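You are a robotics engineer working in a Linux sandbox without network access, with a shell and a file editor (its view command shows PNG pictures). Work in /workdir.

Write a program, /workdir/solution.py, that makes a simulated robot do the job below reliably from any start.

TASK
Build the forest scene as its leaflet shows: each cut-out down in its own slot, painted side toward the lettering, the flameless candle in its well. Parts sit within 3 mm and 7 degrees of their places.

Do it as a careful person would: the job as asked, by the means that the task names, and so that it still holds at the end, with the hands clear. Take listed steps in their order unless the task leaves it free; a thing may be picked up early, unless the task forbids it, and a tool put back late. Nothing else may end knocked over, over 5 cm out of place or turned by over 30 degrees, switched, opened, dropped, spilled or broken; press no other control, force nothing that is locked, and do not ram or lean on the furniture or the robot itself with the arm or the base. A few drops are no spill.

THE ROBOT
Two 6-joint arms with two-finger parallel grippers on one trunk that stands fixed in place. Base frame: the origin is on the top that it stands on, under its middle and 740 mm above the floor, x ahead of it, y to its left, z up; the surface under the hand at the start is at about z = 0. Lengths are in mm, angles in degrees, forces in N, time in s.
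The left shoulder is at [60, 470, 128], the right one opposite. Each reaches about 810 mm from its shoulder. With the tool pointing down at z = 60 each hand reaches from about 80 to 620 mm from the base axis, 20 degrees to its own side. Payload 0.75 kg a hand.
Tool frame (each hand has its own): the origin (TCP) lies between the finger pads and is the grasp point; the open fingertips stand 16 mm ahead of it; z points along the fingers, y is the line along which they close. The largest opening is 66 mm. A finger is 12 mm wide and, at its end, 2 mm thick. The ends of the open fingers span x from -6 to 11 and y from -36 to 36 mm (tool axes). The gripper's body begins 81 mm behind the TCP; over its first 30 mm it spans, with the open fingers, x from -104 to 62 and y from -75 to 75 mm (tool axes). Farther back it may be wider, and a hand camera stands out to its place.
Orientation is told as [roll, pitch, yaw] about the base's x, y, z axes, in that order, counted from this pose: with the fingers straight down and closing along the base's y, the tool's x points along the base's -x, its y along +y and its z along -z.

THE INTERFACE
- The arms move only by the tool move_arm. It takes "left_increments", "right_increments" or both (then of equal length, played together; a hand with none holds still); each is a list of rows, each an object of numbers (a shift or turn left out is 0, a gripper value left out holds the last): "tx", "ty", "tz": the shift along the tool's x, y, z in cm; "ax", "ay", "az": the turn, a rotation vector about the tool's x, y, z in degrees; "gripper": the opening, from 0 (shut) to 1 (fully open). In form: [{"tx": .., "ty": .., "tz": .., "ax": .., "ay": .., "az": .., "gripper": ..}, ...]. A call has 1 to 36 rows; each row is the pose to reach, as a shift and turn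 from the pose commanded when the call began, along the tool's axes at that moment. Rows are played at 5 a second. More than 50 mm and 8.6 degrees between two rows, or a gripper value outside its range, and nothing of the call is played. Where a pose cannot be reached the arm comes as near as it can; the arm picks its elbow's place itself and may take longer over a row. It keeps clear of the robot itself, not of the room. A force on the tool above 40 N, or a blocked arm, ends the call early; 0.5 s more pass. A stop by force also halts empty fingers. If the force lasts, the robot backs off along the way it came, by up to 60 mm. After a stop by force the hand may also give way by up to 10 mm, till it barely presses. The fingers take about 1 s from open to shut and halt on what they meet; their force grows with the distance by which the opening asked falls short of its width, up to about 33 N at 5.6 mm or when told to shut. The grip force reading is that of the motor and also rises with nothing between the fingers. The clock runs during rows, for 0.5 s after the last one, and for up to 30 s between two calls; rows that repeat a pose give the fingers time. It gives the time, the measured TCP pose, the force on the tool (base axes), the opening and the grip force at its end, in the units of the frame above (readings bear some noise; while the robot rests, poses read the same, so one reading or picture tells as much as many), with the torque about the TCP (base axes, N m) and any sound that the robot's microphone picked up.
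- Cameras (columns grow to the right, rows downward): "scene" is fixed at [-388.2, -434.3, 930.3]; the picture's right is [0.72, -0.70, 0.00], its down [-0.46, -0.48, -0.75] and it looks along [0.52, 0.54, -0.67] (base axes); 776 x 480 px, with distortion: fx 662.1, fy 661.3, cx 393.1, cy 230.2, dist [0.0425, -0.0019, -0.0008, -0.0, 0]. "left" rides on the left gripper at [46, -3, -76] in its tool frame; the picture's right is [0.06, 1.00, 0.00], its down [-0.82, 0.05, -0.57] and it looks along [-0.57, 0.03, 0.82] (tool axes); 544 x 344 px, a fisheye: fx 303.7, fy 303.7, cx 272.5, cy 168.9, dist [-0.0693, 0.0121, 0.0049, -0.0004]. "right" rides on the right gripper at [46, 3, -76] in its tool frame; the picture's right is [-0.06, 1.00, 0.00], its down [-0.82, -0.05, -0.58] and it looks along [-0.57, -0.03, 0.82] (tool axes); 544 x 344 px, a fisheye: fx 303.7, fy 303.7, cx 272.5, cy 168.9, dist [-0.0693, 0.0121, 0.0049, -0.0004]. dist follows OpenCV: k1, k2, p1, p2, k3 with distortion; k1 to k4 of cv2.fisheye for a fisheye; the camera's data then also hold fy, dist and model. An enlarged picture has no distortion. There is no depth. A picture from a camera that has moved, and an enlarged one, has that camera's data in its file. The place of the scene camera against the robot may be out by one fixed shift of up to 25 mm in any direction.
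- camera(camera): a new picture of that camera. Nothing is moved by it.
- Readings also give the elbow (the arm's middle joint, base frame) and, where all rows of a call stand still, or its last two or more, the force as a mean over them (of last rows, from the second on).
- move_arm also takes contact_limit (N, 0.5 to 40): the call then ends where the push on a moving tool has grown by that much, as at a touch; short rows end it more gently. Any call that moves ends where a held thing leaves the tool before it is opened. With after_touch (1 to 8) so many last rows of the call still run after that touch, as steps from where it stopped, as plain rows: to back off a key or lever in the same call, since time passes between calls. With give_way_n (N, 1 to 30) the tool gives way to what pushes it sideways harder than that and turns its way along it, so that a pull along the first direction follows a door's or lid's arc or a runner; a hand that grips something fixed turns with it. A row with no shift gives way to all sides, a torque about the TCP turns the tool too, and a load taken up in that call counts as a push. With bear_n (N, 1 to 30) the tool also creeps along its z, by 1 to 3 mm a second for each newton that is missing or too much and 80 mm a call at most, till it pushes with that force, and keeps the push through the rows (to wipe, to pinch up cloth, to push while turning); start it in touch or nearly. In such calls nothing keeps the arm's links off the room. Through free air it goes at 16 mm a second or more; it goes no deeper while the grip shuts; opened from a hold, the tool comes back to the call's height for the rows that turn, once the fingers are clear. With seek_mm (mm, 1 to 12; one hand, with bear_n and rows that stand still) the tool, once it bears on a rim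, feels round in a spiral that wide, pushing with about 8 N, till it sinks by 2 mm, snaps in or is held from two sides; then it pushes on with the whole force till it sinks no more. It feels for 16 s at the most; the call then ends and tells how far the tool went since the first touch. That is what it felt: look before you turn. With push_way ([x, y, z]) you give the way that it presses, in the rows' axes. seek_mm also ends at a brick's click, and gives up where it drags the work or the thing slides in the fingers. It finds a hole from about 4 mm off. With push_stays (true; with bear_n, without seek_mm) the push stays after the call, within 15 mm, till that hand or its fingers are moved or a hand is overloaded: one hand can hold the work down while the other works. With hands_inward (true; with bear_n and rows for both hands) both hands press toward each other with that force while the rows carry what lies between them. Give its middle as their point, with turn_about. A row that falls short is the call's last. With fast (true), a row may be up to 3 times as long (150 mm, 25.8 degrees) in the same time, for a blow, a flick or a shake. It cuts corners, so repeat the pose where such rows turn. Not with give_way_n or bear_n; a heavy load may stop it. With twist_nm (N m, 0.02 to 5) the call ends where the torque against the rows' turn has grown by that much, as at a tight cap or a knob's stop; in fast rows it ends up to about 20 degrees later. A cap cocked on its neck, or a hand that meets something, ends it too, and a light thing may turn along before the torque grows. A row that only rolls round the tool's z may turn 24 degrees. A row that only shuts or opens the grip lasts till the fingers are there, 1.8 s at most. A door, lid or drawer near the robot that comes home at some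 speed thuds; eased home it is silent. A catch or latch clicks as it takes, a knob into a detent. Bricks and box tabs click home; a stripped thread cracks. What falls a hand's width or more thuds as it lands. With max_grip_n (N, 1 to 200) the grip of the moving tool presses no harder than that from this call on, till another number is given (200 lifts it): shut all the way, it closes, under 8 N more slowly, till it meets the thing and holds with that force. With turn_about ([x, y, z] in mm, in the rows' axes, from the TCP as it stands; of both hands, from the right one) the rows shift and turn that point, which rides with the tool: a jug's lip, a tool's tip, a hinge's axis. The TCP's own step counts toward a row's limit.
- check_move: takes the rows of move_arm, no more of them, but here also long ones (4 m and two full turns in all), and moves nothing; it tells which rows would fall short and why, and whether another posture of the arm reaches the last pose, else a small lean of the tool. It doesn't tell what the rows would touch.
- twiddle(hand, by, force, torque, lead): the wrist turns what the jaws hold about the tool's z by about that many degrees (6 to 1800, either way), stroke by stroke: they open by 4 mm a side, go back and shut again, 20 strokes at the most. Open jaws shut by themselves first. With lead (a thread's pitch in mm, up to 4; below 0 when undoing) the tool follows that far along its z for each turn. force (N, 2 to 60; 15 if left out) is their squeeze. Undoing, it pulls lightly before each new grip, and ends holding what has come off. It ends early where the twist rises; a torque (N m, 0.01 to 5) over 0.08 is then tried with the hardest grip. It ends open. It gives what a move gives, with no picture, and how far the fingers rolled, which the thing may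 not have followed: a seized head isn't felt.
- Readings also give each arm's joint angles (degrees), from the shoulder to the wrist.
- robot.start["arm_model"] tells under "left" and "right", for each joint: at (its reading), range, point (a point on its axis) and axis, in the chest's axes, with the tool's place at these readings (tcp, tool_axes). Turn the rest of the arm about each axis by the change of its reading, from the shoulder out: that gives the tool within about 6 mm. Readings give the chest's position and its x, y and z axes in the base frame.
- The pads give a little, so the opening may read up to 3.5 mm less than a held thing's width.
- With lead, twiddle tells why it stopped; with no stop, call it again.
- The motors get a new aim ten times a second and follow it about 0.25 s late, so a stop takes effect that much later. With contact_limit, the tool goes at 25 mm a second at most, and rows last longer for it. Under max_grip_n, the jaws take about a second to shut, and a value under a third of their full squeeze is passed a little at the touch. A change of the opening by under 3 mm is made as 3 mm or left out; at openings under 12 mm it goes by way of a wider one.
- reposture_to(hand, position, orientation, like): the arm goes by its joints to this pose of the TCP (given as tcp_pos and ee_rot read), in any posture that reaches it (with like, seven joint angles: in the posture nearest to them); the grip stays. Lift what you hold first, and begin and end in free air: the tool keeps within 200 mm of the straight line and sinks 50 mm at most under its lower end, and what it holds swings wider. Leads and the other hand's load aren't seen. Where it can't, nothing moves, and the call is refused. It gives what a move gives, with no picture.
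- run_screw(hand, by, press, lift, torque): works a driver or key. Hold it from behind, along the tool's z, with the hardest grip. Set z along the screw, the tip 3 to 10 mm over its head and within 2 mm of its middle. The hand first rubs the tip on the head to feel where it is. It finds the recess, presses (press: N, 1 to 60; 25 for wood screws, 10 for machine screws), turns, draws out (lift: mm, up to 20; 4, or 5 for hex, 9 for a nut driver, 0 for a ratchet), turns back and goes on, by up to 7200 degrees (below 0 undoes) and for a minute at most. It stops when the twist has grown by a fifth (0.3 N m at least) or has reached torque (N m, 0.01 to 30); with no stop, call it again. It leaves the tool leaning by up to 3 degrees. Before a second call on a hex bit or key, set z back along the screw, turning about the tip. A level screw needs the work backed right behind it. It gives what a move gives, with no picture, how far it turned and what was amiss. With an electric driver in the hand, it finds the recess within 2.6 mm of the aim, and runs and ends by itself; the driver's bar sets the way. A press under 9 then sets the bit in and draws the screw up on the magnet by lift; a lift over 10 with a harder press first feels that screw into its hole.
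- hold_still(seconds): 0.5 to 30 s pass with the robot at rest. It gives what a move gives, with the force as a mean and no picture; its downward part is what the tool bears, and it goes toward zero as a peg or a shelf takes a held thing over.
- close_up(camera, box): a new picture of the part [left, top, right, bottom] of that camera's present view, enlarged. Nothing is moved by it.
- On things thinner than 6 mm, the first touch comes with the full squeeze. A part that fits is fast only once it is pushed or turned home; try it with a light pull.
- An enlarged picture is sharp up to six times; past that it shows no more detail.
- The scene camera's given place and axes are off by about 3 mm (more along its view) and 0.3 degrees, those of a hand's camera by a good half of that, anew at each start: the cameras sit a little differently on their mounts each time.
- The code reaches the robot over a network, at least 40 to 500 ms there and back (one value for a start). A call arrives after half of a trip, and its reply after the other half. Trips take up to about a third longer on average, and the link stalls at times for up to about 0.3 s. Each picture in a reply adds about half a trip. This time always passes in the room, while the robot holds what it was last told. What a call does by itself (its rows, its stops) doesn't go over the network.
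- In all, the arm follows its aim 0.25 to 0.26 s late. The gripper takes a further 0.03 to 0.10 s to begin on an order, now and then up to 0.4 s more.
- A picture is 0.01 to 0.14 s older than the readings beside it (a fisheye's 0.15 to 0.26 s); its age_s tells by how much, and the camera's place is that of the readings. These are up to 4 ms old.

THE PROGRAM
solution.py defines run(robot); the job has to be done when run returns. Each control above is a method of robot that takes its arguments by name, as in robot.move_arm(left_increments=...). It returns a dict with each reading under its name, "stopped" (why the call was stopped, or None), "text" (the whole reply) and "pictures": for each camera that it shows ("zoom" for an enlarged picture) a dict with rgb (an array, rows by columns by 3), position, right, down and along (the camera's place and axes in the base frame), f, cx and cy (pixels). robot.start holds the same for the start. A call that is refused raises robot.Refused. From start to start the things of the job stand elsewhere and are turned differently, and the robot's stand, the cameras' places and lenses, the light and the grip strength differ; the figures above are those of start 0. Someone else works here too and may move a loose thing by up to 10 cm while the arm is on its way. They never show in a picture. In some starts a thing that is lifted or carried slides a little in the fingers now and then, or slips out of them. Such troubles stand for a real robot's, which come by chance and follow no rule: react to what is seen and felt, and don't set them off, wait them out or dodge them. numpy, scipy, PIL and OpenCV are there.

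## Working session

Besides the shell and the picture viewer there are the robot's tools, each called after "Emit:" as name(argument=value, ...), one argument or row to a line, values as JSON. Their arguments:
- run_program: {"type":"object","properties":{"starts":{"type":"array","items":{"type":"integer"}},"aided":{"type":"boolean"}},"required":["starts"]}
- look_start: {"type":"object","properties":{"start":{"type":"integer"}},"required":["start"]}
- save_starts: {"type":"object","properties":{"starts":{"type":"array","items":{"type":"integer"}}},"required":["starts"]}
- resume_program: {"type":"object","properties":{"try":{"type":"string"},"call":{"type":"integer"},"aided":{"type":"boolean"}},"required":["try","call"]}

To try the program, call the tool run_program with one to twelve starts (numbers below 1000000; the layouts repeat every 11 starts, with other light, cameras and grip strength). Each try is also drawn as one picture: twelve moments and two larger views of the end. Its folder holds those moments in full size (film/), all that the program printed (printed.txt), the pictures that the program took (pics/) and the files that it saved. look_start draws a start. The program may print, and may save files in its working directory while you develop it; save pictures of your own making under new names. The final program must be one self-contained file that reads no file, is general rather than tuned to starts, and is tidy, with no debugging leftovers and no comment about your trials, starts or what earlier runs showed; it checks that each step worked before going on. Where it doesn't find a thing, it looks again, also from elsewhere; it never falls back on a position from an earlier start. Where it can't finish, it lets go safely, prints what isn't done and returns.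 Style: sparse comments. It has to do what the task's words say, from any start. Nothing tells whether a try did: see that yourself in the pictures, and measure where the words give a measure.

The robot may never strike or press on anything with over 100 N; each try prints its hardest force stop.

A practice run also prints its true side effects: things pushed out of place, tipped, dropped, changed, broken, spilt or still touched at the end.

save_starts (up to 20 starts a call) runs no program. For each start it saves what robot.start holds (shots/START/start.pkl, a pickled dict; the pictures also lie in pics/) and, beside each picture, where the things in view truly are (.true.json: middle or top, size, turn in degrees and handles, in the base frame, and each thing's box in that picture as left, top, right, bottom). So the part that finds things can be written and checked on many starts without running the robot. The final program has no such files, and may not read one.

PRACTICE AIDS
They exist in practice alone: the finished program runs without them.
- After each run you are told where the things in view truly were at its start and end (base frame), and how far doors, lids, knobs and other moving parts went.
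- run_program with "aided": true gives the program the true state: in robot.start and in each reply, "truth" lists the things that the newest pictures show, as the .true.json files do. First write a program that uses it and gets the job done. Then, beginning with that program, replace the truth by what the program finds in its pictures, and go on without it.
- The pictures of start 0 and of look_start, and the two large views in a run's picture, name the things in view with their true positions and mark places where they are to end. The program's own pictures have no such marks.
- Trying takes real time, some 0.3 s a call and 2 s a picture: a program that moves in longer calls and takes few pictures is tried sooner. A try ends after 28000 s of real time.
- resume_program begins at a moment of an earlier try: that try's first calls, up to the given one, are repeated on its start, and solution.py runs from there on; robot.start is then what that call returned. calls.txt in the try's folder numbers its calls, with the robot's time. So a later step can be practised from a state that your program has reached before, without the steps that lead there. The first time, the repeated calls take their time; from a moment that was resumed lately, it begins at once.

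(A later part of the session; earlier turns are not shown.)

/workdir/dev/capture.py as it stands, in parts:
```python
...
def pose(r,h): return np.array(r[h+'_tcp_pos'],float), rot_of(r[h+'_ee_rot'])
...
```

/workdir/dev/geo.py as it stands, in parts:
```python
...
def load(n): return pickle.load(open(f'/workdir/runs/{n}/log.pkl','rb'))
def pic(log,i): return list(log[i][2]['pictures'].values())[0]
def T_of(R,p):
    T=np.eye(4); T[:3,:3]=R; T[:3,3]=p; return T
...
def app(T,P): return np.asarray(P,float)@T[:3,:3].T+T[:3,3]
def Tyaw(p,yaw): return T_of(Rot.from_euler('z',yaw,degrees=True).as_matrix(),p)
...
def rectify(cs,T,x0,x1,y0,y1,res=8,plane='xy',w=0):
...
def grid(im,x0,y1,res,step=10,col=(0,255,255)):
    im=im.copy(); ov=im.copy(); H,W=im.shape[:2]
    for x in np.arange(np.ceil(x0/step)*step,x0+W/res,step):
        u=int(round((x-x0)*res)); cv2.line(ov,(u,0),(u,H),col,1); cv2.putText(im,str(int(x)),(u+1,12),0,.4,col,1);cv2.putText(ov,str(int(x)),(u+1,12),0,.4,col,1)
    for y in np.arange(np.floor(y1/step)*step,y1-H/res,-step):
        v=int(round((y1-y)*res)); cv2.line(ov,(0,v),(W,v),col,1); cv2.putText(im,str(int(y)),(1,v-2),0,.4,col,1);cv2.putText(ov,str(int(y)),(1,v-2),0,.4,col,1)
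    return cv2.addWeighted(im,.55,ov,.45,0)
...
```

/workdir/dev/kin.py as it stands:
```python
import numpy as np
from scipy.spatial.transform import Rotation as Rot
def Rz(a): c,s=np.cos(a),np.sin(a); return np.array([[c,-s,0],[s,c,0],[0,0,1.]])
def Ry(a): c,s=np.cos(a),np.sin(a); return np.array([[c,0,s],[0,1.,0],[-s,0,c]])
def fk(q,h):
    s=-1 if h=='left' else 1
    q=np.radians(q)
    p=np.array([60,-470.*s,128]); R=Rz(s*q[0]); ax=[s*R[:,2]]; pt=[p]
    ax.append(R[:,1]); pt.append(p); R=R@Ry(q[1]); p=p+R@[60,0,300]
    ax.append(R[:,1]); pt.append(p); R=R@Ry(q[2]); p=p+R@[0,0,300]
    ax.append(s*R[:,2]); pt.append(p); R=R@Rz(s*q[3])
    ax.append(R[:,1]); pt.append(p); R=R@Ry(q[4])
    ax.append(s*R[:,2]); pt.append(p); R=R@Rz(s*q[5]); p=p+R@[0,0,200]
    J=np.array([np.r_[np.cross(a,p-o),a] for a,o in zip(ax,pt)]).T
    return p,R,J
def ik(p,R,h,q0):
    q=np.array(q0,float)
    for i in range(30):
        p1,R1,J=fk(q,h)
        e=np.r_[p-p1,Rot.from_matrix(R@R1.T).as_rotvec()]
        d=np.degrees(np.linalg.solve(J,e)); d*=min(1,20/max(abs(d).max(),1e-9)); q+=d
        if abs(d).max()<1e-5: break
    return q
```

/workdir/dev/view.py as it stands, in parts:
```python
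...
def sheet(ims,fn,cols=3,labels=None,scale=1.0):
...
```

Emit:
run_program(
  starts=[4],
  aided=true,
)

```text
start 4: the program ran to its end; ended at 232 s after 152 calls; force stops 0; side effects: scene ridge is still touched; picture: runs/007_start4/film.png
truly, at the start (base frame, mm): slotted scene base middle [177.0, 212.0, 15.0], turned -38.0 degrees; mountain cut-out middle [375.0, 400.0, 77.0], turned -90.0 degrees; forest cut-out middle [375.0, 0.0, 58.0], turned -90.0 degrees; fir cut-out middle [290.0, 30.0, 59.0], turned -90.0 degrees; cabin cut-out middle [290.0, 415.0, 45.0], turned -90.0 degrees; moose cut-out middle [205.0, -22.0, 41.0], turned -90.0 degrees; bear cut-out middle [205.0, 372.0, 30.0], turned -90.0 degrees; flameless candle middle [347.0, 166.0, 23.0], turned -108.0 degrees; brass thumb nut middle [250.0, -441.0, 124.0], turned -69.0 degrees; clamping flange middle [250.0, -441.0, 109.0], turned -90.0 degrees; tan bristle ring middle [250.0, -440.0, 94.0], turned -90.0 degrees; buff middle [250.0, -440.0, 76.0], turned -90.0 degrees; black bristle ring middle [250.0, -441.0, 58.0], turned -90.0 degrees; black bristle ring middle [250.0, -441.0, 40.0], turned -90.0 degrees; brushroll stand middle [250.0, -441.0, 65.0], turned -90.0 degrees; brushroll leaflet middle [544.0, -300.0, 133.0], turned -90.0 degrees
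truly, at the end (base frame, mm): slotted scene base middle [177.0, 212.0, 15.0], turned -38.0 degrees; mountain cut-out middle [236.0, 220.0, 142.0], turned -21.0 degrees; forest cut-out middle [320.0, 194.0, 52.0], turned -105.0 degrees; fir cut-out middle [304.0, 63.0, 23.0], turned 7.0 degrees; cabin cut-out middle [173.0, 374.0, 33.0], turned -84.0 degrees; moose cut-out middle [123.0, 34.0, 28.0], turned -90.0 degrees; bear cut-out middle [335.0, 278.0, 34.0], turned -90.0 degrees; flameless candle middle [347.0, 165.0, 23.0], turned -108.0 degrees; brass thumb nut middle [250.0, -441.0, 124.0], turned -69.0 degrees; clamping flange middle [250.0, -441.0, 109.0], turned -90.0 degrees; tan bristle ring middle [250.0, -440.0, 94.0], turned -90.0 degrees; buff middle [250.0, -440.0, 76.0], turned -90.0 degrees; black bristle ring middle [250.0, -441.0, 58.0], turned -90.0 degrees; black bristle ring middle [250.0, -441.0, 40.0], turned -90.0 degrees; brushroll stand middle [250.0, -441.0, 65.0], turned -90.0 degrees; brushroll leaflet middle [544.0, -300.0, 133.0], turned -90.0 degrees
92.9, 55.0] [0.3, -0.1, -92.8] [-8.6, 1.7, -1.9] 25.9 None 174.6
116 left [291.5 392.4  57.5] -> [289.5, 393.1, 54.7] [0.3, 0.0, -92.8] [-8.5, 2.8, -0.1] 5.3 None 176.9
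119 left [293.7 392.4  87.5] -> [290.6, 393.4, 77.5] [-0.2, 0.3, -92.6] [0.1, 0.3, -10.3] 5.0 None 178.7
121 left [292.8 392.7 122.6] -> [288.6, 394.0, 113.1] [0.0, 0.3, -92.6] [1.2, 0.6, -8.9] 5.0 None 180.2
122 left [291.  189.8 199.1] -> [289.2, 190.8, 192.5] [1.1, -0.7, -92.7] [-7.1, 11.6, -7.5] 5.0 None 184.3
123 left [355.7 220.6 195.2] -> [354.0, 220.1, 193.7] [-33.9, -2.9, -29.1] [1.5, -1.4, 5.2] 5.0 None 187.8
125 left [256.8 215.1 153.2] -> [258.4, 215.1, 145.4] [-37.1, -1.5, -23.4] [13.5, -6.2, 0.7] 5.0 None 190.9
128 left [151.1 307.5 185.6] -> [152.7, 303.9, 183.8] [0.5, -0.8, -91.9] [6.5, -10.0, 3.5] 5.0 None 196.2
129 left [152.5 304.7  70.3] -> [154.7, 300.6, 77.6] [1.4, -2.4, -92.5] [1.1, -3.3, 27.2] 5.5 None 198.4
130 left [152.5 304.7  70.3] -> [153.4, 304.6, 71.4] [1.1, -1.3, -92.4] [0.3, 0.0, 6.5] 65.5 None 200.8
131 left [151.  307.7 195.6] -> [151.8, 309.9, 188.2] [0.3, 0.1, -92.4] [1.8, -0.5, -8.9] 65.5 None 203.1
132 left [346.2 406.9 178.6] -> [341.5, 408.5, 175.1] [0.9, 0.1, -92.6] [-11.4, 1.6, -4.3] 26.6 None 207.4
133 left [376.6 460.6 169.2] -> [371.9, 460.1, 163.4] [0.6, 0.2, -92.7] [-11.2, 0.3, -2.6] 26.6 None 208.9
134 left [377.  460.6 154.1] -> [375.8, 460.8, 154.5] [1.5, 0.2, -92.6] [1.9, 0.5, 6.3] 26.6 None 210.1
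135 left [376.7 460.5 148.7] -> [375.8, 459.7, 149.4] [0.9, 0.4, -92.6] [0.6, 1.1, 6.4] 26.6 None 211.2
137 left [378.2 460.5 109. ] -> [376.4, 460.1, 110.4] [1.3, 0.3, -92.6] [2.0, -0.5, 6.9] 26.6 None 212.9
138 left [377.7 461.  102.7] -> [376.2, 461.2, 101.6] [1.2, 0.3, -92.6] [-0.9, -0.6, 4.9] 26.6 None 214.1
139 left [377.5 460.4 105.1] -> [373.4, 460.6, 100.7] [0.2, 0.0, -92.7] [-13.0, -1.1, -3.5] 26.6 None 215.3
141 left [377.5 460.4 105.1] -> [373.4, 461.0, 100.7] [0.2, 0.1, -92.7] [-10.1, 1.0, 0.3] 5.0 None 217.6
144 left [377.5 460.6 134.1] -> [374.4, 461.4, 118.7] [-0.8, 0.2, -92.7] [-0.3, 0.9, -9.9] 5.0 None 219.4
146 left [376.6 460.6 169.2] -> [375.0, 461.3, 156.2] [-0.8, 0.3, -92.7] [0.2, 0.8, -9.2] 5.0 None 220.9
147 left [290.2 272.7 243. ] -> [292.7, 270.8, 229.9] [-0.2, 0.7, -92.7] [0.9, 0.4, -10.5] 5.0 None 224.5
148 left [286.6 266.5 208.2] -> [288.0, 266.4, 200.2] [-33.9, -1.5, -29.2] [13.8, -5.3, 3.6] 5.0 None 228.2
150 left [183.9 255.1 165.9] -> [185.4, 255.3, 160.8] [-37.1, -2.0, -23.4] [10.9, -3.7, 2.5] 5.0 None 231.6
```

```bash
cd /workdir; cat > /tmp/t.py <<'EOF'
import sys; sys.path.insert(0,'/workdir/dev')
from geo import *
log=load('007_start4')
ids=[i for i,(n,k,o) in enumerate(log) if 'piece' in o]; print([(i,log[i][2]['piece'][0]) for i in ids])
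ims=[]
for i in ids[:8:2]:
    n,S,g=log[i][2]['piece']
    x0,x1,z1={'moose':(-42,42,80),'fir':(-42,42,115),'forest':(-64,64,115),'bear':(-42,42,60)}[n]
    ims.append(grid(rectify([pic(log,i)],S,x0,x1,-10,z1,6,'xz',-3),x0,z1,6))
sheet(ims,'/tmp/a.png',2)
ids=[i for i,(n,k,o) in enumerate(log) if 'tool' in o]; print(ids)
F=np.diag([-1,1,-1,1.]); F2=T_of(np.array([[0,1,0],[1,0,0],[0,0,-1.]]),[0,0,0])
ims=[grid(rectify([pic(log,i) for i in ids[:2]],log[ids[0]][2]['tool']@F,-90,130,-30,170,4,'xz',0),-90,170,4),grid(rectify([pic(log,i) for i in ids[2:]],log[ids[2]][2]['tool']@F2,-90,90,-30,170,4,'xz',0),-90,170,4)]
sheet(ims,'/tmp/b.png',2)
EOF
python3 /tmp/t.py
```

```text
[(19, 'moose'), (21, 'moose'), (50, 'fir'), (52, 'fir'), (75, 'forest'), (77, 'forest'), (100, 'bear'), (102, 'bear'), (124, 'cabin'), (126, 'cabin'), (149, 'mountain'), (151, 'mountain')]
[24, 25, 27, 28]
```

View /tmp/a.png

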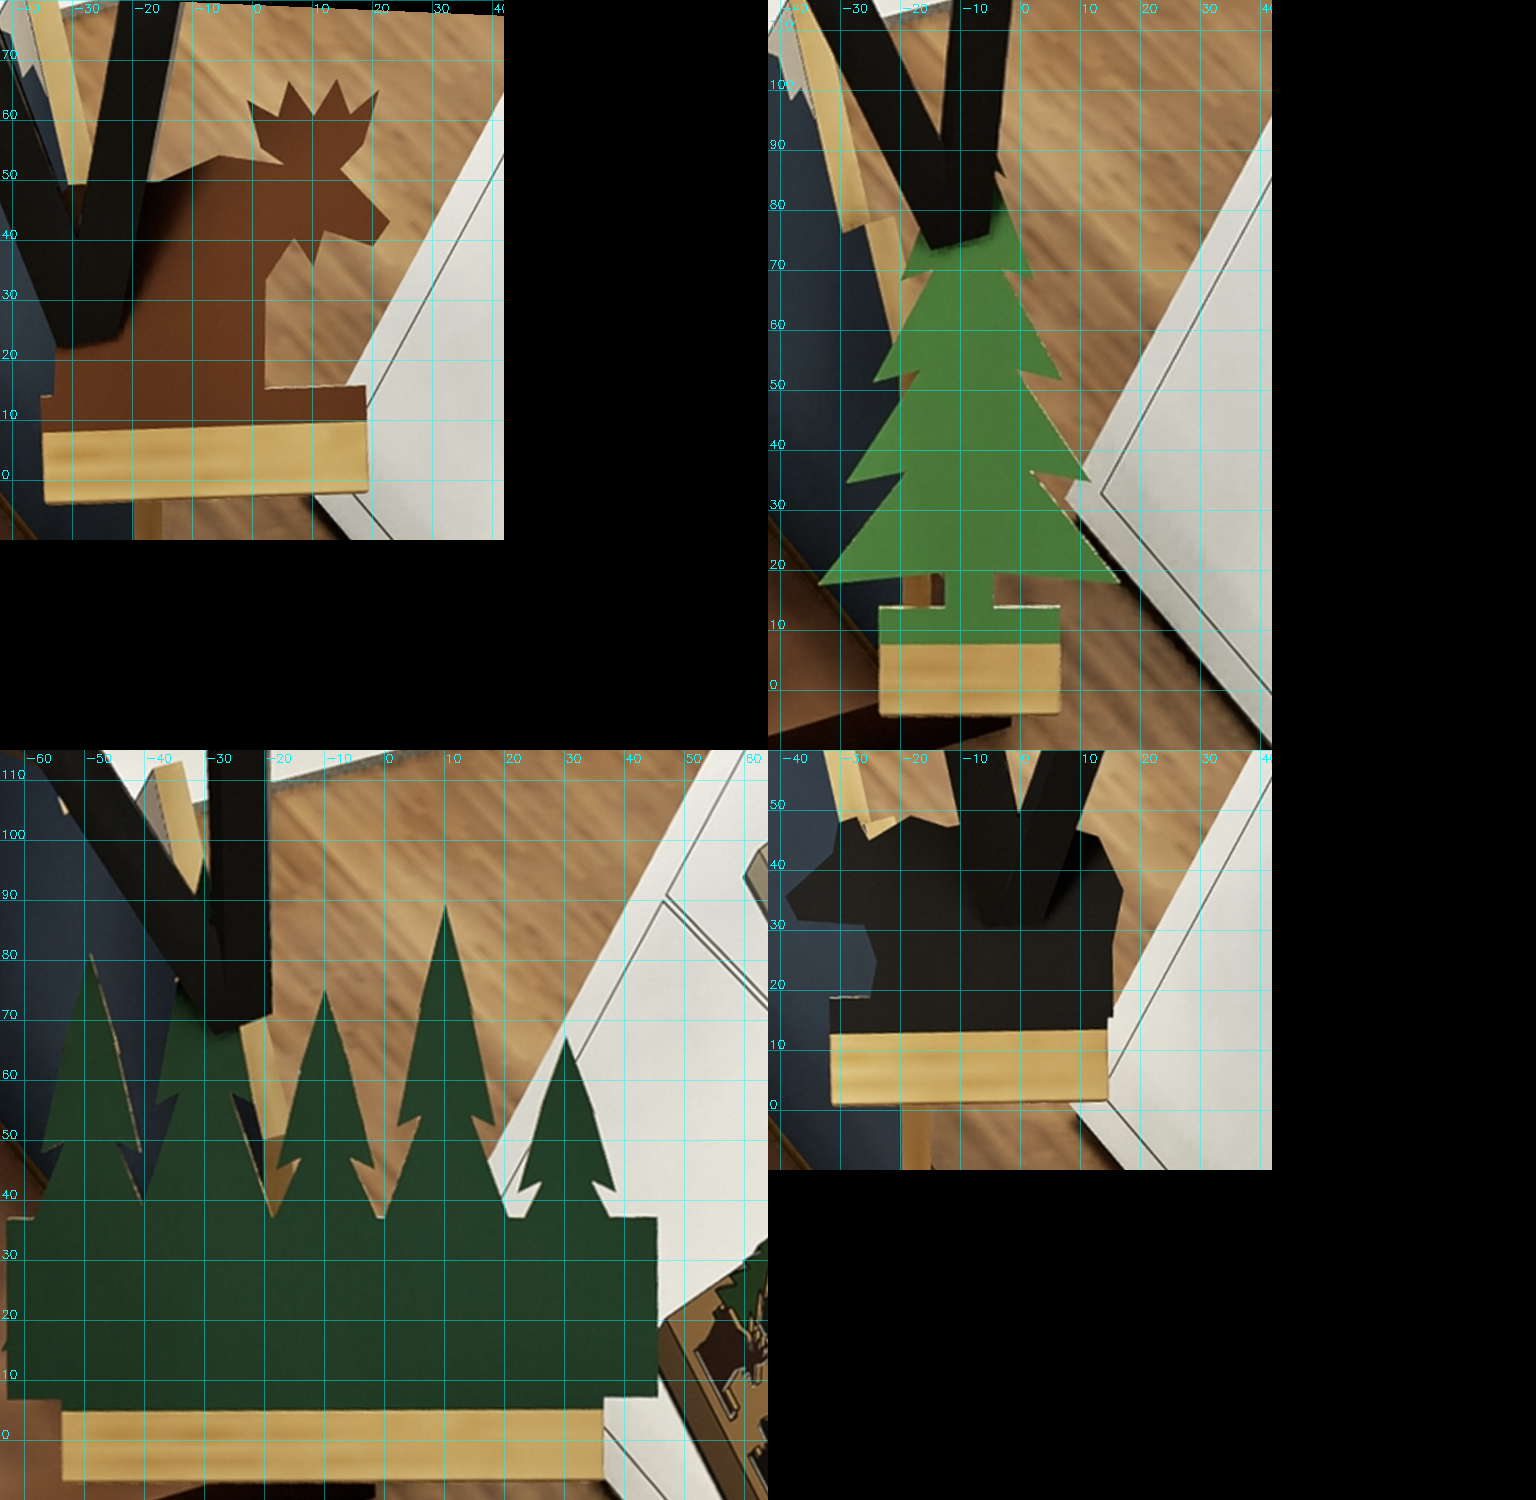

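View /tmp/b.png

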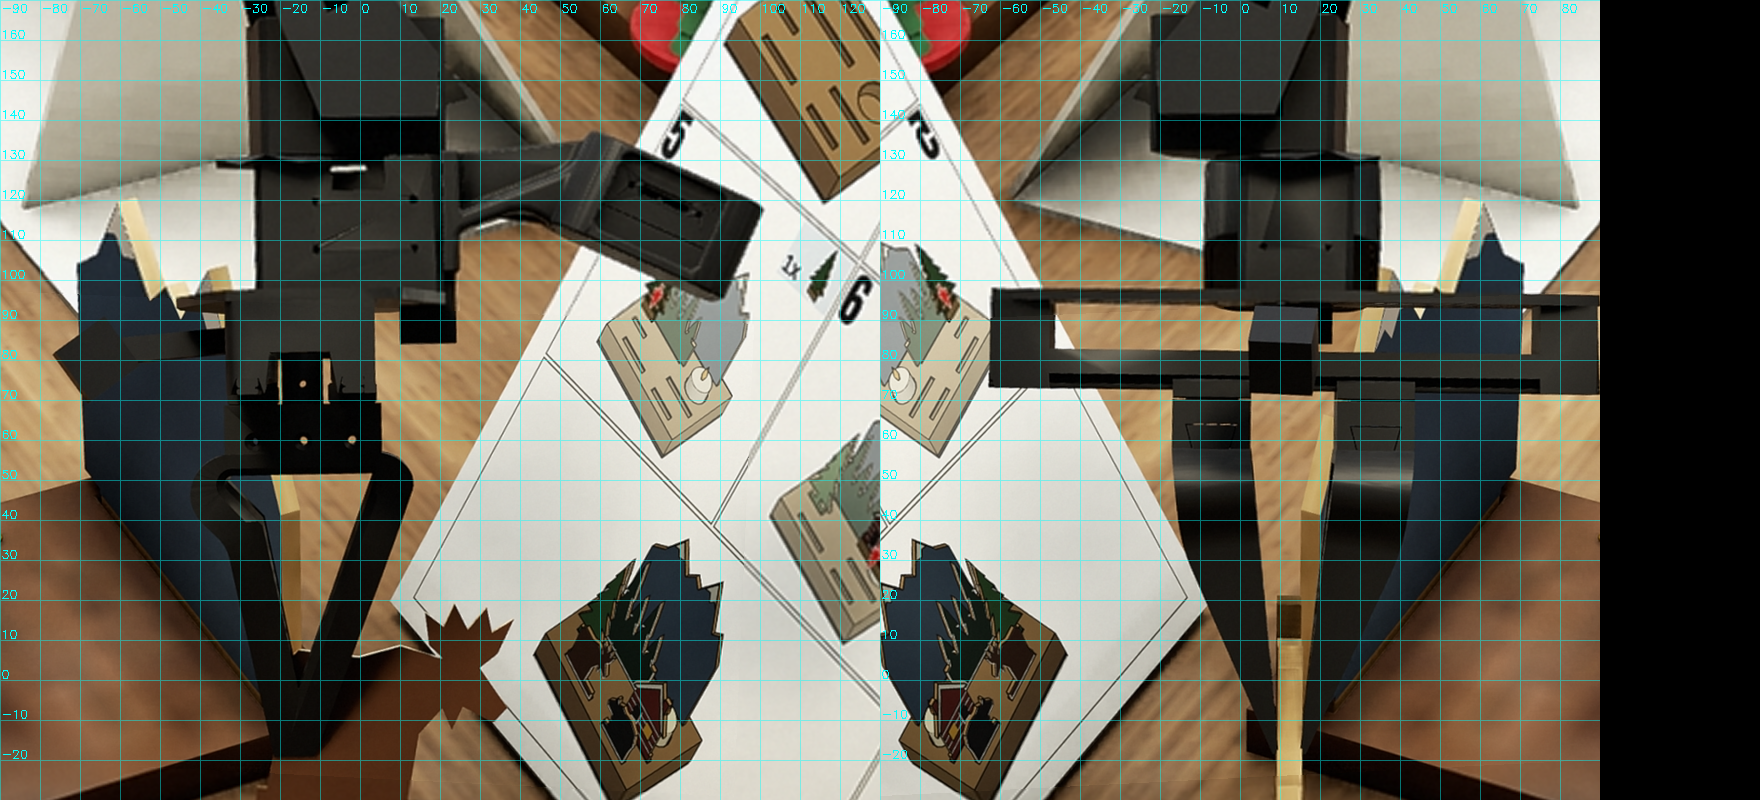

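```bash
cd /workdir; cat > /tmp/t.py <<'EOF'
import sys; sys.path.insert(0,'/workdir/dev')
from geo import *
log=load('007_start4')
ims=[]
for i in (149,124):
    n,S,g=log[i][2]['piece']
    x0,x1,z1={'mountain':(-90,70,145),'cabin':(-50,30,85)}[n]
    ims.append(grid(rectify([pic(log,i)],S,x0,x1,-15,z1,6,'xz',-3),x0,z1,6))
H=max(i.shape[0] for i in ims)
cv2.imwrite('/tmp/a.png',np.hstack([np.pad(i,((0,H-i.shape[0]),(0,0),(0,0))) for i in ims])[:,:,::-1])
EOF
python3 /tmp/t.py
```

```text
(no output)
```

View /tmp/a.png

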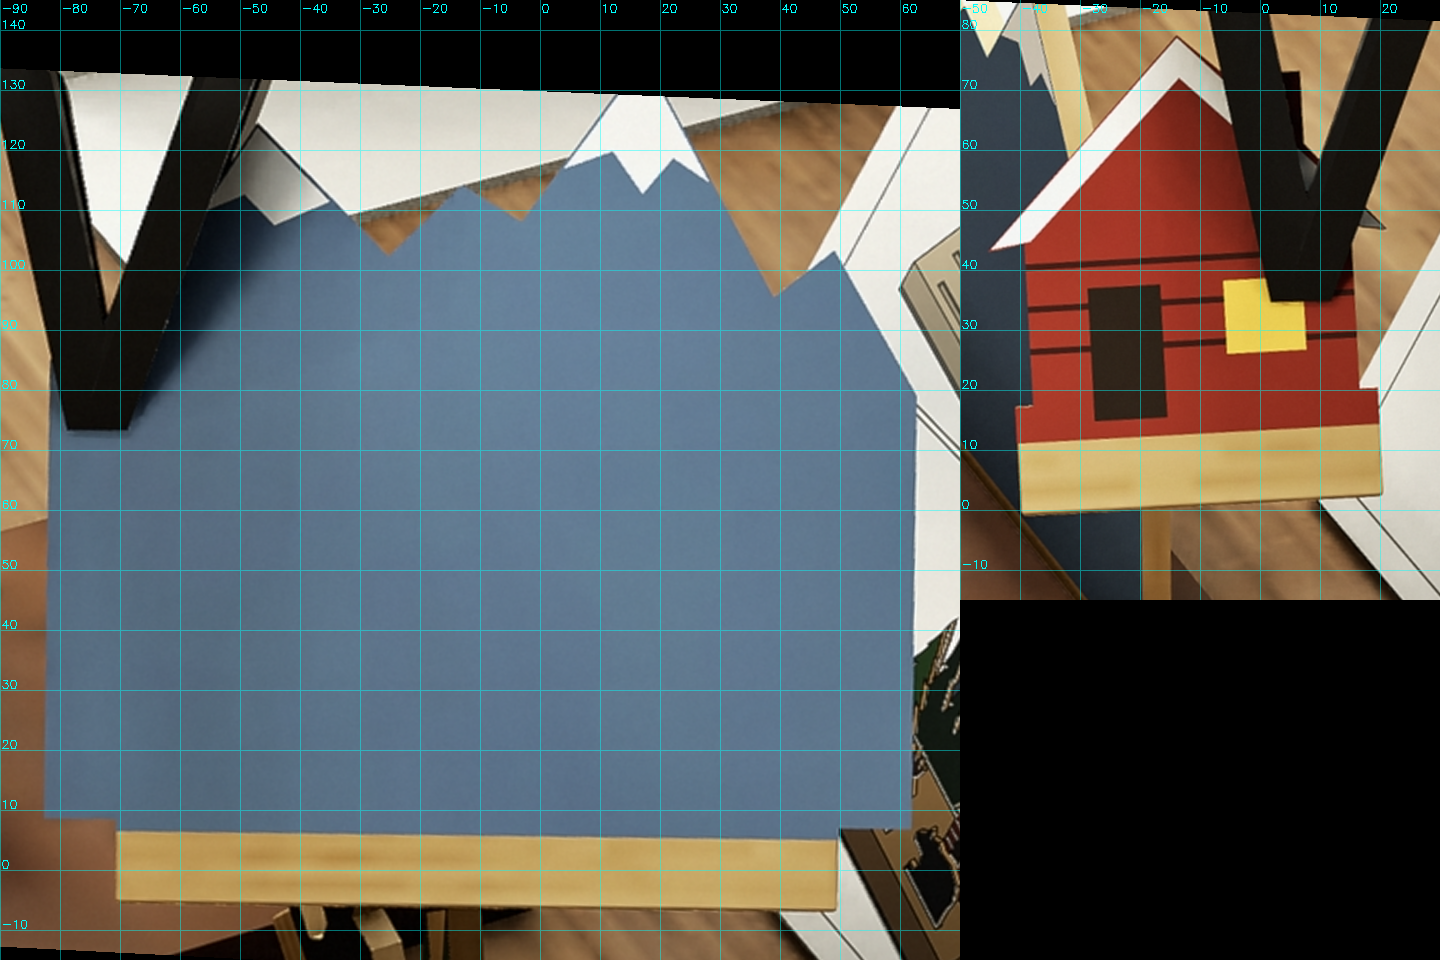

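```bash
cd /workdir; cat > /tmp/t.py <<'EOF'
import sys; sys.path.insert(0,'/workdir/dev')
from geo import *
D={
'moose':(27,[(45,503),(368,493),(366,385),(265,388),(266,280),(295,239),(314,267),(324,231),(373,246),(390,221),(340,169),(364,144),(379,90),(351,114),(337,79),(314,115),(289,81),(278,117),(247,100),(261,148),(283,165),(220,155),(158,182),(68,185),(56,347),(53,395),(41,396)]),
'fir':(15,[(879,716),(1060,716),(1060,607),(993,607),(993,573),(1120,583),(1031,471),(1091,481),(1018,371),(1062,380),(1003,270),(1033,278),(994,170),(1005,178),(969.5,80)]),
'forest':(45,[(62,1481),(603,1479),(603,1397),(657,1397),(657,1217),(610,1217),(592,1181),(615,1192),(566,1036),(518,1192),(541,1181),(524,1217),(509,1217),(471,1116),(494,1127),(445,905),(397,1127),(421,1116),(384,1218),(377,1218),(350,1158),(375,1170),(325,990),(277,1170),(301,1158),(273,1218),(232,1094),(253,1105),(205,857),(156,1105),(180,1094),(142,1205),(118,1143),(140,1154),(90,954),(42,1154),(64,1143),(34,1218),(7,1218),(7,1399),(62,1400)]),
'bear':(23,[(831,1106),(1108,1102),(1108,1018),(1113,1017),(1113,945),(1123,890),(1098,836),(1030,820),(960,825),(947,827),(911,816),(869,839),(857,821),(840,819),(833,853),(786,896),(798,921),(864,925),(877,962),(870,996),(830,998)]),
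'mountain':(60,[(116,902),(837,911),(838,828),(911,829),(917,398),(834,251),(774,297),(642,58),(522,221),(462,185),(388,256),(258,124),(53,388),(45,818),(117,819)]),
'cabin':(30,[(1021,516),(1383,494),(1378,387),(1360,388),(1386,228),(1301,71),(1177,36),(989,250),(1025,245),(1033,405),(1015,407)])}
for n,(h,p) in D.items():
    p=np.array(p,float); z=p[:,0]-1j*p[:,1]; z=(z-(z[0]+z[1])/2)/(z[1]-z[0])*2*h
    print(n,[(round(float(a.real),1),round(float(a.imag),1)) for a in z])
log=load('006_start4')
ims=[]
for i,(x0,x1,z0,z1) in ((18,(-90,-10,70,145)),(43,(-50,30,25,85)),(68,(-50,30,0,60))):
    n,S,g=log[i][2]['piece']
    ims.append(grid(rectify([pic(log,i)],S,x0,x1,z0,z1,6,'xz',-3),x0,z1,6))
l4=load('004_start4')
for i,p,(x0,x1,z0,z1) in ((5,[205,-20,6],(-50,30,0,75)),(55,[205,-20,6],(-40,40,0,75)),(36,[205,370,6],(-40,40,0,60))):
    ims.append(grid(rectify([pic(l4,i)],Tyaw(p,-90),x0,x1,z0,z1,6,'xz',-3),x0,z1,6))
sheet(ims,'/tmp/a.png',3)
EOF
python3 /tmp/t.py
```

```text
moose [(-27.0, 0.0), (27.0, 0.0), (27.2, 18.0), (10.3, 18.1), (11.1, 36.1), (16.1, 42.8), (19.1, 38.0), (21.0, 44.0), (29.1, 41.2), (32.1, 45.3), (24.0, 54.3), (28.1, 58.3), (30.9, 67.3), (26.1, 63.4), (24.0, 69.3), (19.9, 63.4), (15.9, 69.2), (13.9, 63.3), (8.8, 66.3), (10.9, 58.2), (14.5, 55.2), (4.0, 57.2), (-6.5, 53.0), (-21.5, 53.0), (-24.4, 26.0), (-25.1, 18.0), (-27.1, 17.9)]
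fir [(-15.0, 0.0), (15.0, 0.0), (15.0, 18.1), (3.9, 18.1), (3.9, 23.7), (24.9, 22.0), (10.2, 40.6), (20.1, 39.0), (8.0, 57.2), (15.3, 55.7), (5.6, 73.9), (10.5, 72.6), (4.1, 90.5), (5.9, 89.2), (0.0, 105.4)]
forest [(-45.0, 0.0), (45.0, 0.0), (45.1, 13.6), (54.0, 13.6), (54.1, 43.6), (46.3, 43.6), (43.4, 49.6), (47.2, 47.7), (39.1, 73.7), (31.0, 47.8), (34.9, 49.6), (32.0, 43.6), (29.5, 43.6), (23.3, 60.5), (27.1, 58.6), (19.1, 95.6), (10.9, 58.7), (14.9, 60.5), (8.7, 43.6), (7.6, 43.6), (3.1, 53.6), (7.3, 51.5), (-0.9, 81.5), (-9.0, 51.6), (-5.0, 53.6), (-9.7, 43.6), (-16.5, 64.3), (-13.0, 62.4), (-20.8, 103.7), (-29.1, 62.5), (-25.1, 64.3), (-31.5, 45.9), (-35.5, 56.2), (-31.8, 54.4), (-40.0, 87.7), (-48.1, 54.4), (-44.5, 56.2), (-49.5, 43.8), (-54.0, 43.8), (-54.1, 13.7), (-45.0, 13.5)]
bear [(-23.0, 0.0), (23.0, 0.0), (23.2, 13.9), (24.0, 14.1), (24.2, 26.1), (26.0, 35.2), (22.0, 44.2), (10.7, 47.0), (-0.9, 46.3), (-3.1, 46.0), (-9.0, 48.0), (-16.1, 44.2), (-18.0, 47.3), (-20.8, 47.6), (-22.1, 42.0), (-30.0, 35.0), (-28.0, 30.8), (-17.1, 30.0), (-15.0, 23.8), (-16.3, 18.2), (-22.9, 17.9)]
mountain [(-60.0, 0.0), (60.0, 0.0), (60.0, 13.8), (72.1, 13.8), (72.2, 85.5), (58.1, 109.8), (48.2, 102.0), (25.8, 141.5), (6.1, 114.2), (-3.9, 120.0), (-16.1, 108.1), (-38.0, 129.8), (-71.6, 85.4), (-72.0, 13.8), (-60.0, 13.8)]
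cabin [(-30.0, 0.0), (30.0, 0.0), (30.2, 17.7), (27.3, 17.7), (33.2, 43.9), (20.7, 70.7), (0.6, 77.7), (-32.6, 44.2), (-26.6, 44.7), (-26.9, 18.2), (-29.9, 18.1)]
```

View /tmp/a.png

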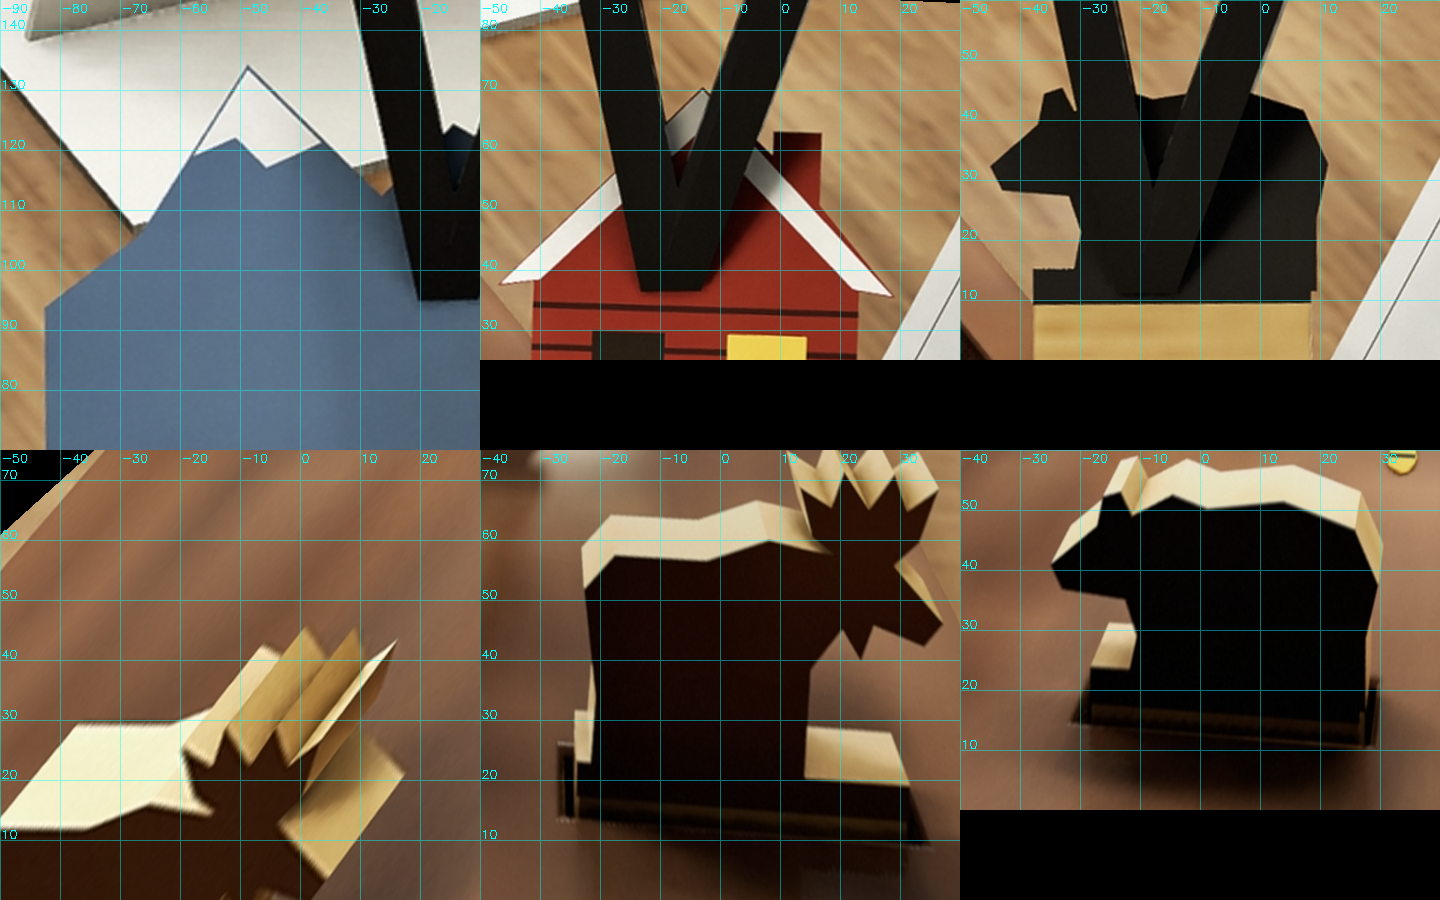

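```bash
cd /workdir; cat >> dev/geo.py <<'EOF'
from kin import *
def corrected(log,i,dq,h='left'):
    c=dict(pic(log,i)); j=i
    while h+'_tcp_pos' not in log[j][2]: j-=1
    o=log[j][2]; p,R=pose(o,h); q=ik(p,R,h,np.delete(o[h+'_joint angles'],2))
    p1,R1,_=fk(q+dq,h); E=T_of(R1,p1)@np.linalg.inv(T_of(R,p))
    c['position']=app(E,c['position'])
    for k in ('right','down','along'): c[k]=E[:3,:3]@c[k]
    return c
EOF
cat > /tmp/t.py <<'EOF'
import sys; sys.path.insert(0,'/workdir/dev')
from geo import *
log=load('004_start4'); dq=np.array([0,.55,0,.2,.2,2.6])
ims=[]
for ids,y in (((23,),400),((29,),400),((43,),0)):
    cs=[corrected(log,i,dq) for i in ids]
    ims.append(grid(rectify(cs,Tyaw([290,y,18],-90),-90,90,-120,120,3),-90,120,3))
sheet(ims,'/tmp/a.png',3)
EOF
python3 /tmp/t.py
```

```text
(no output)
```

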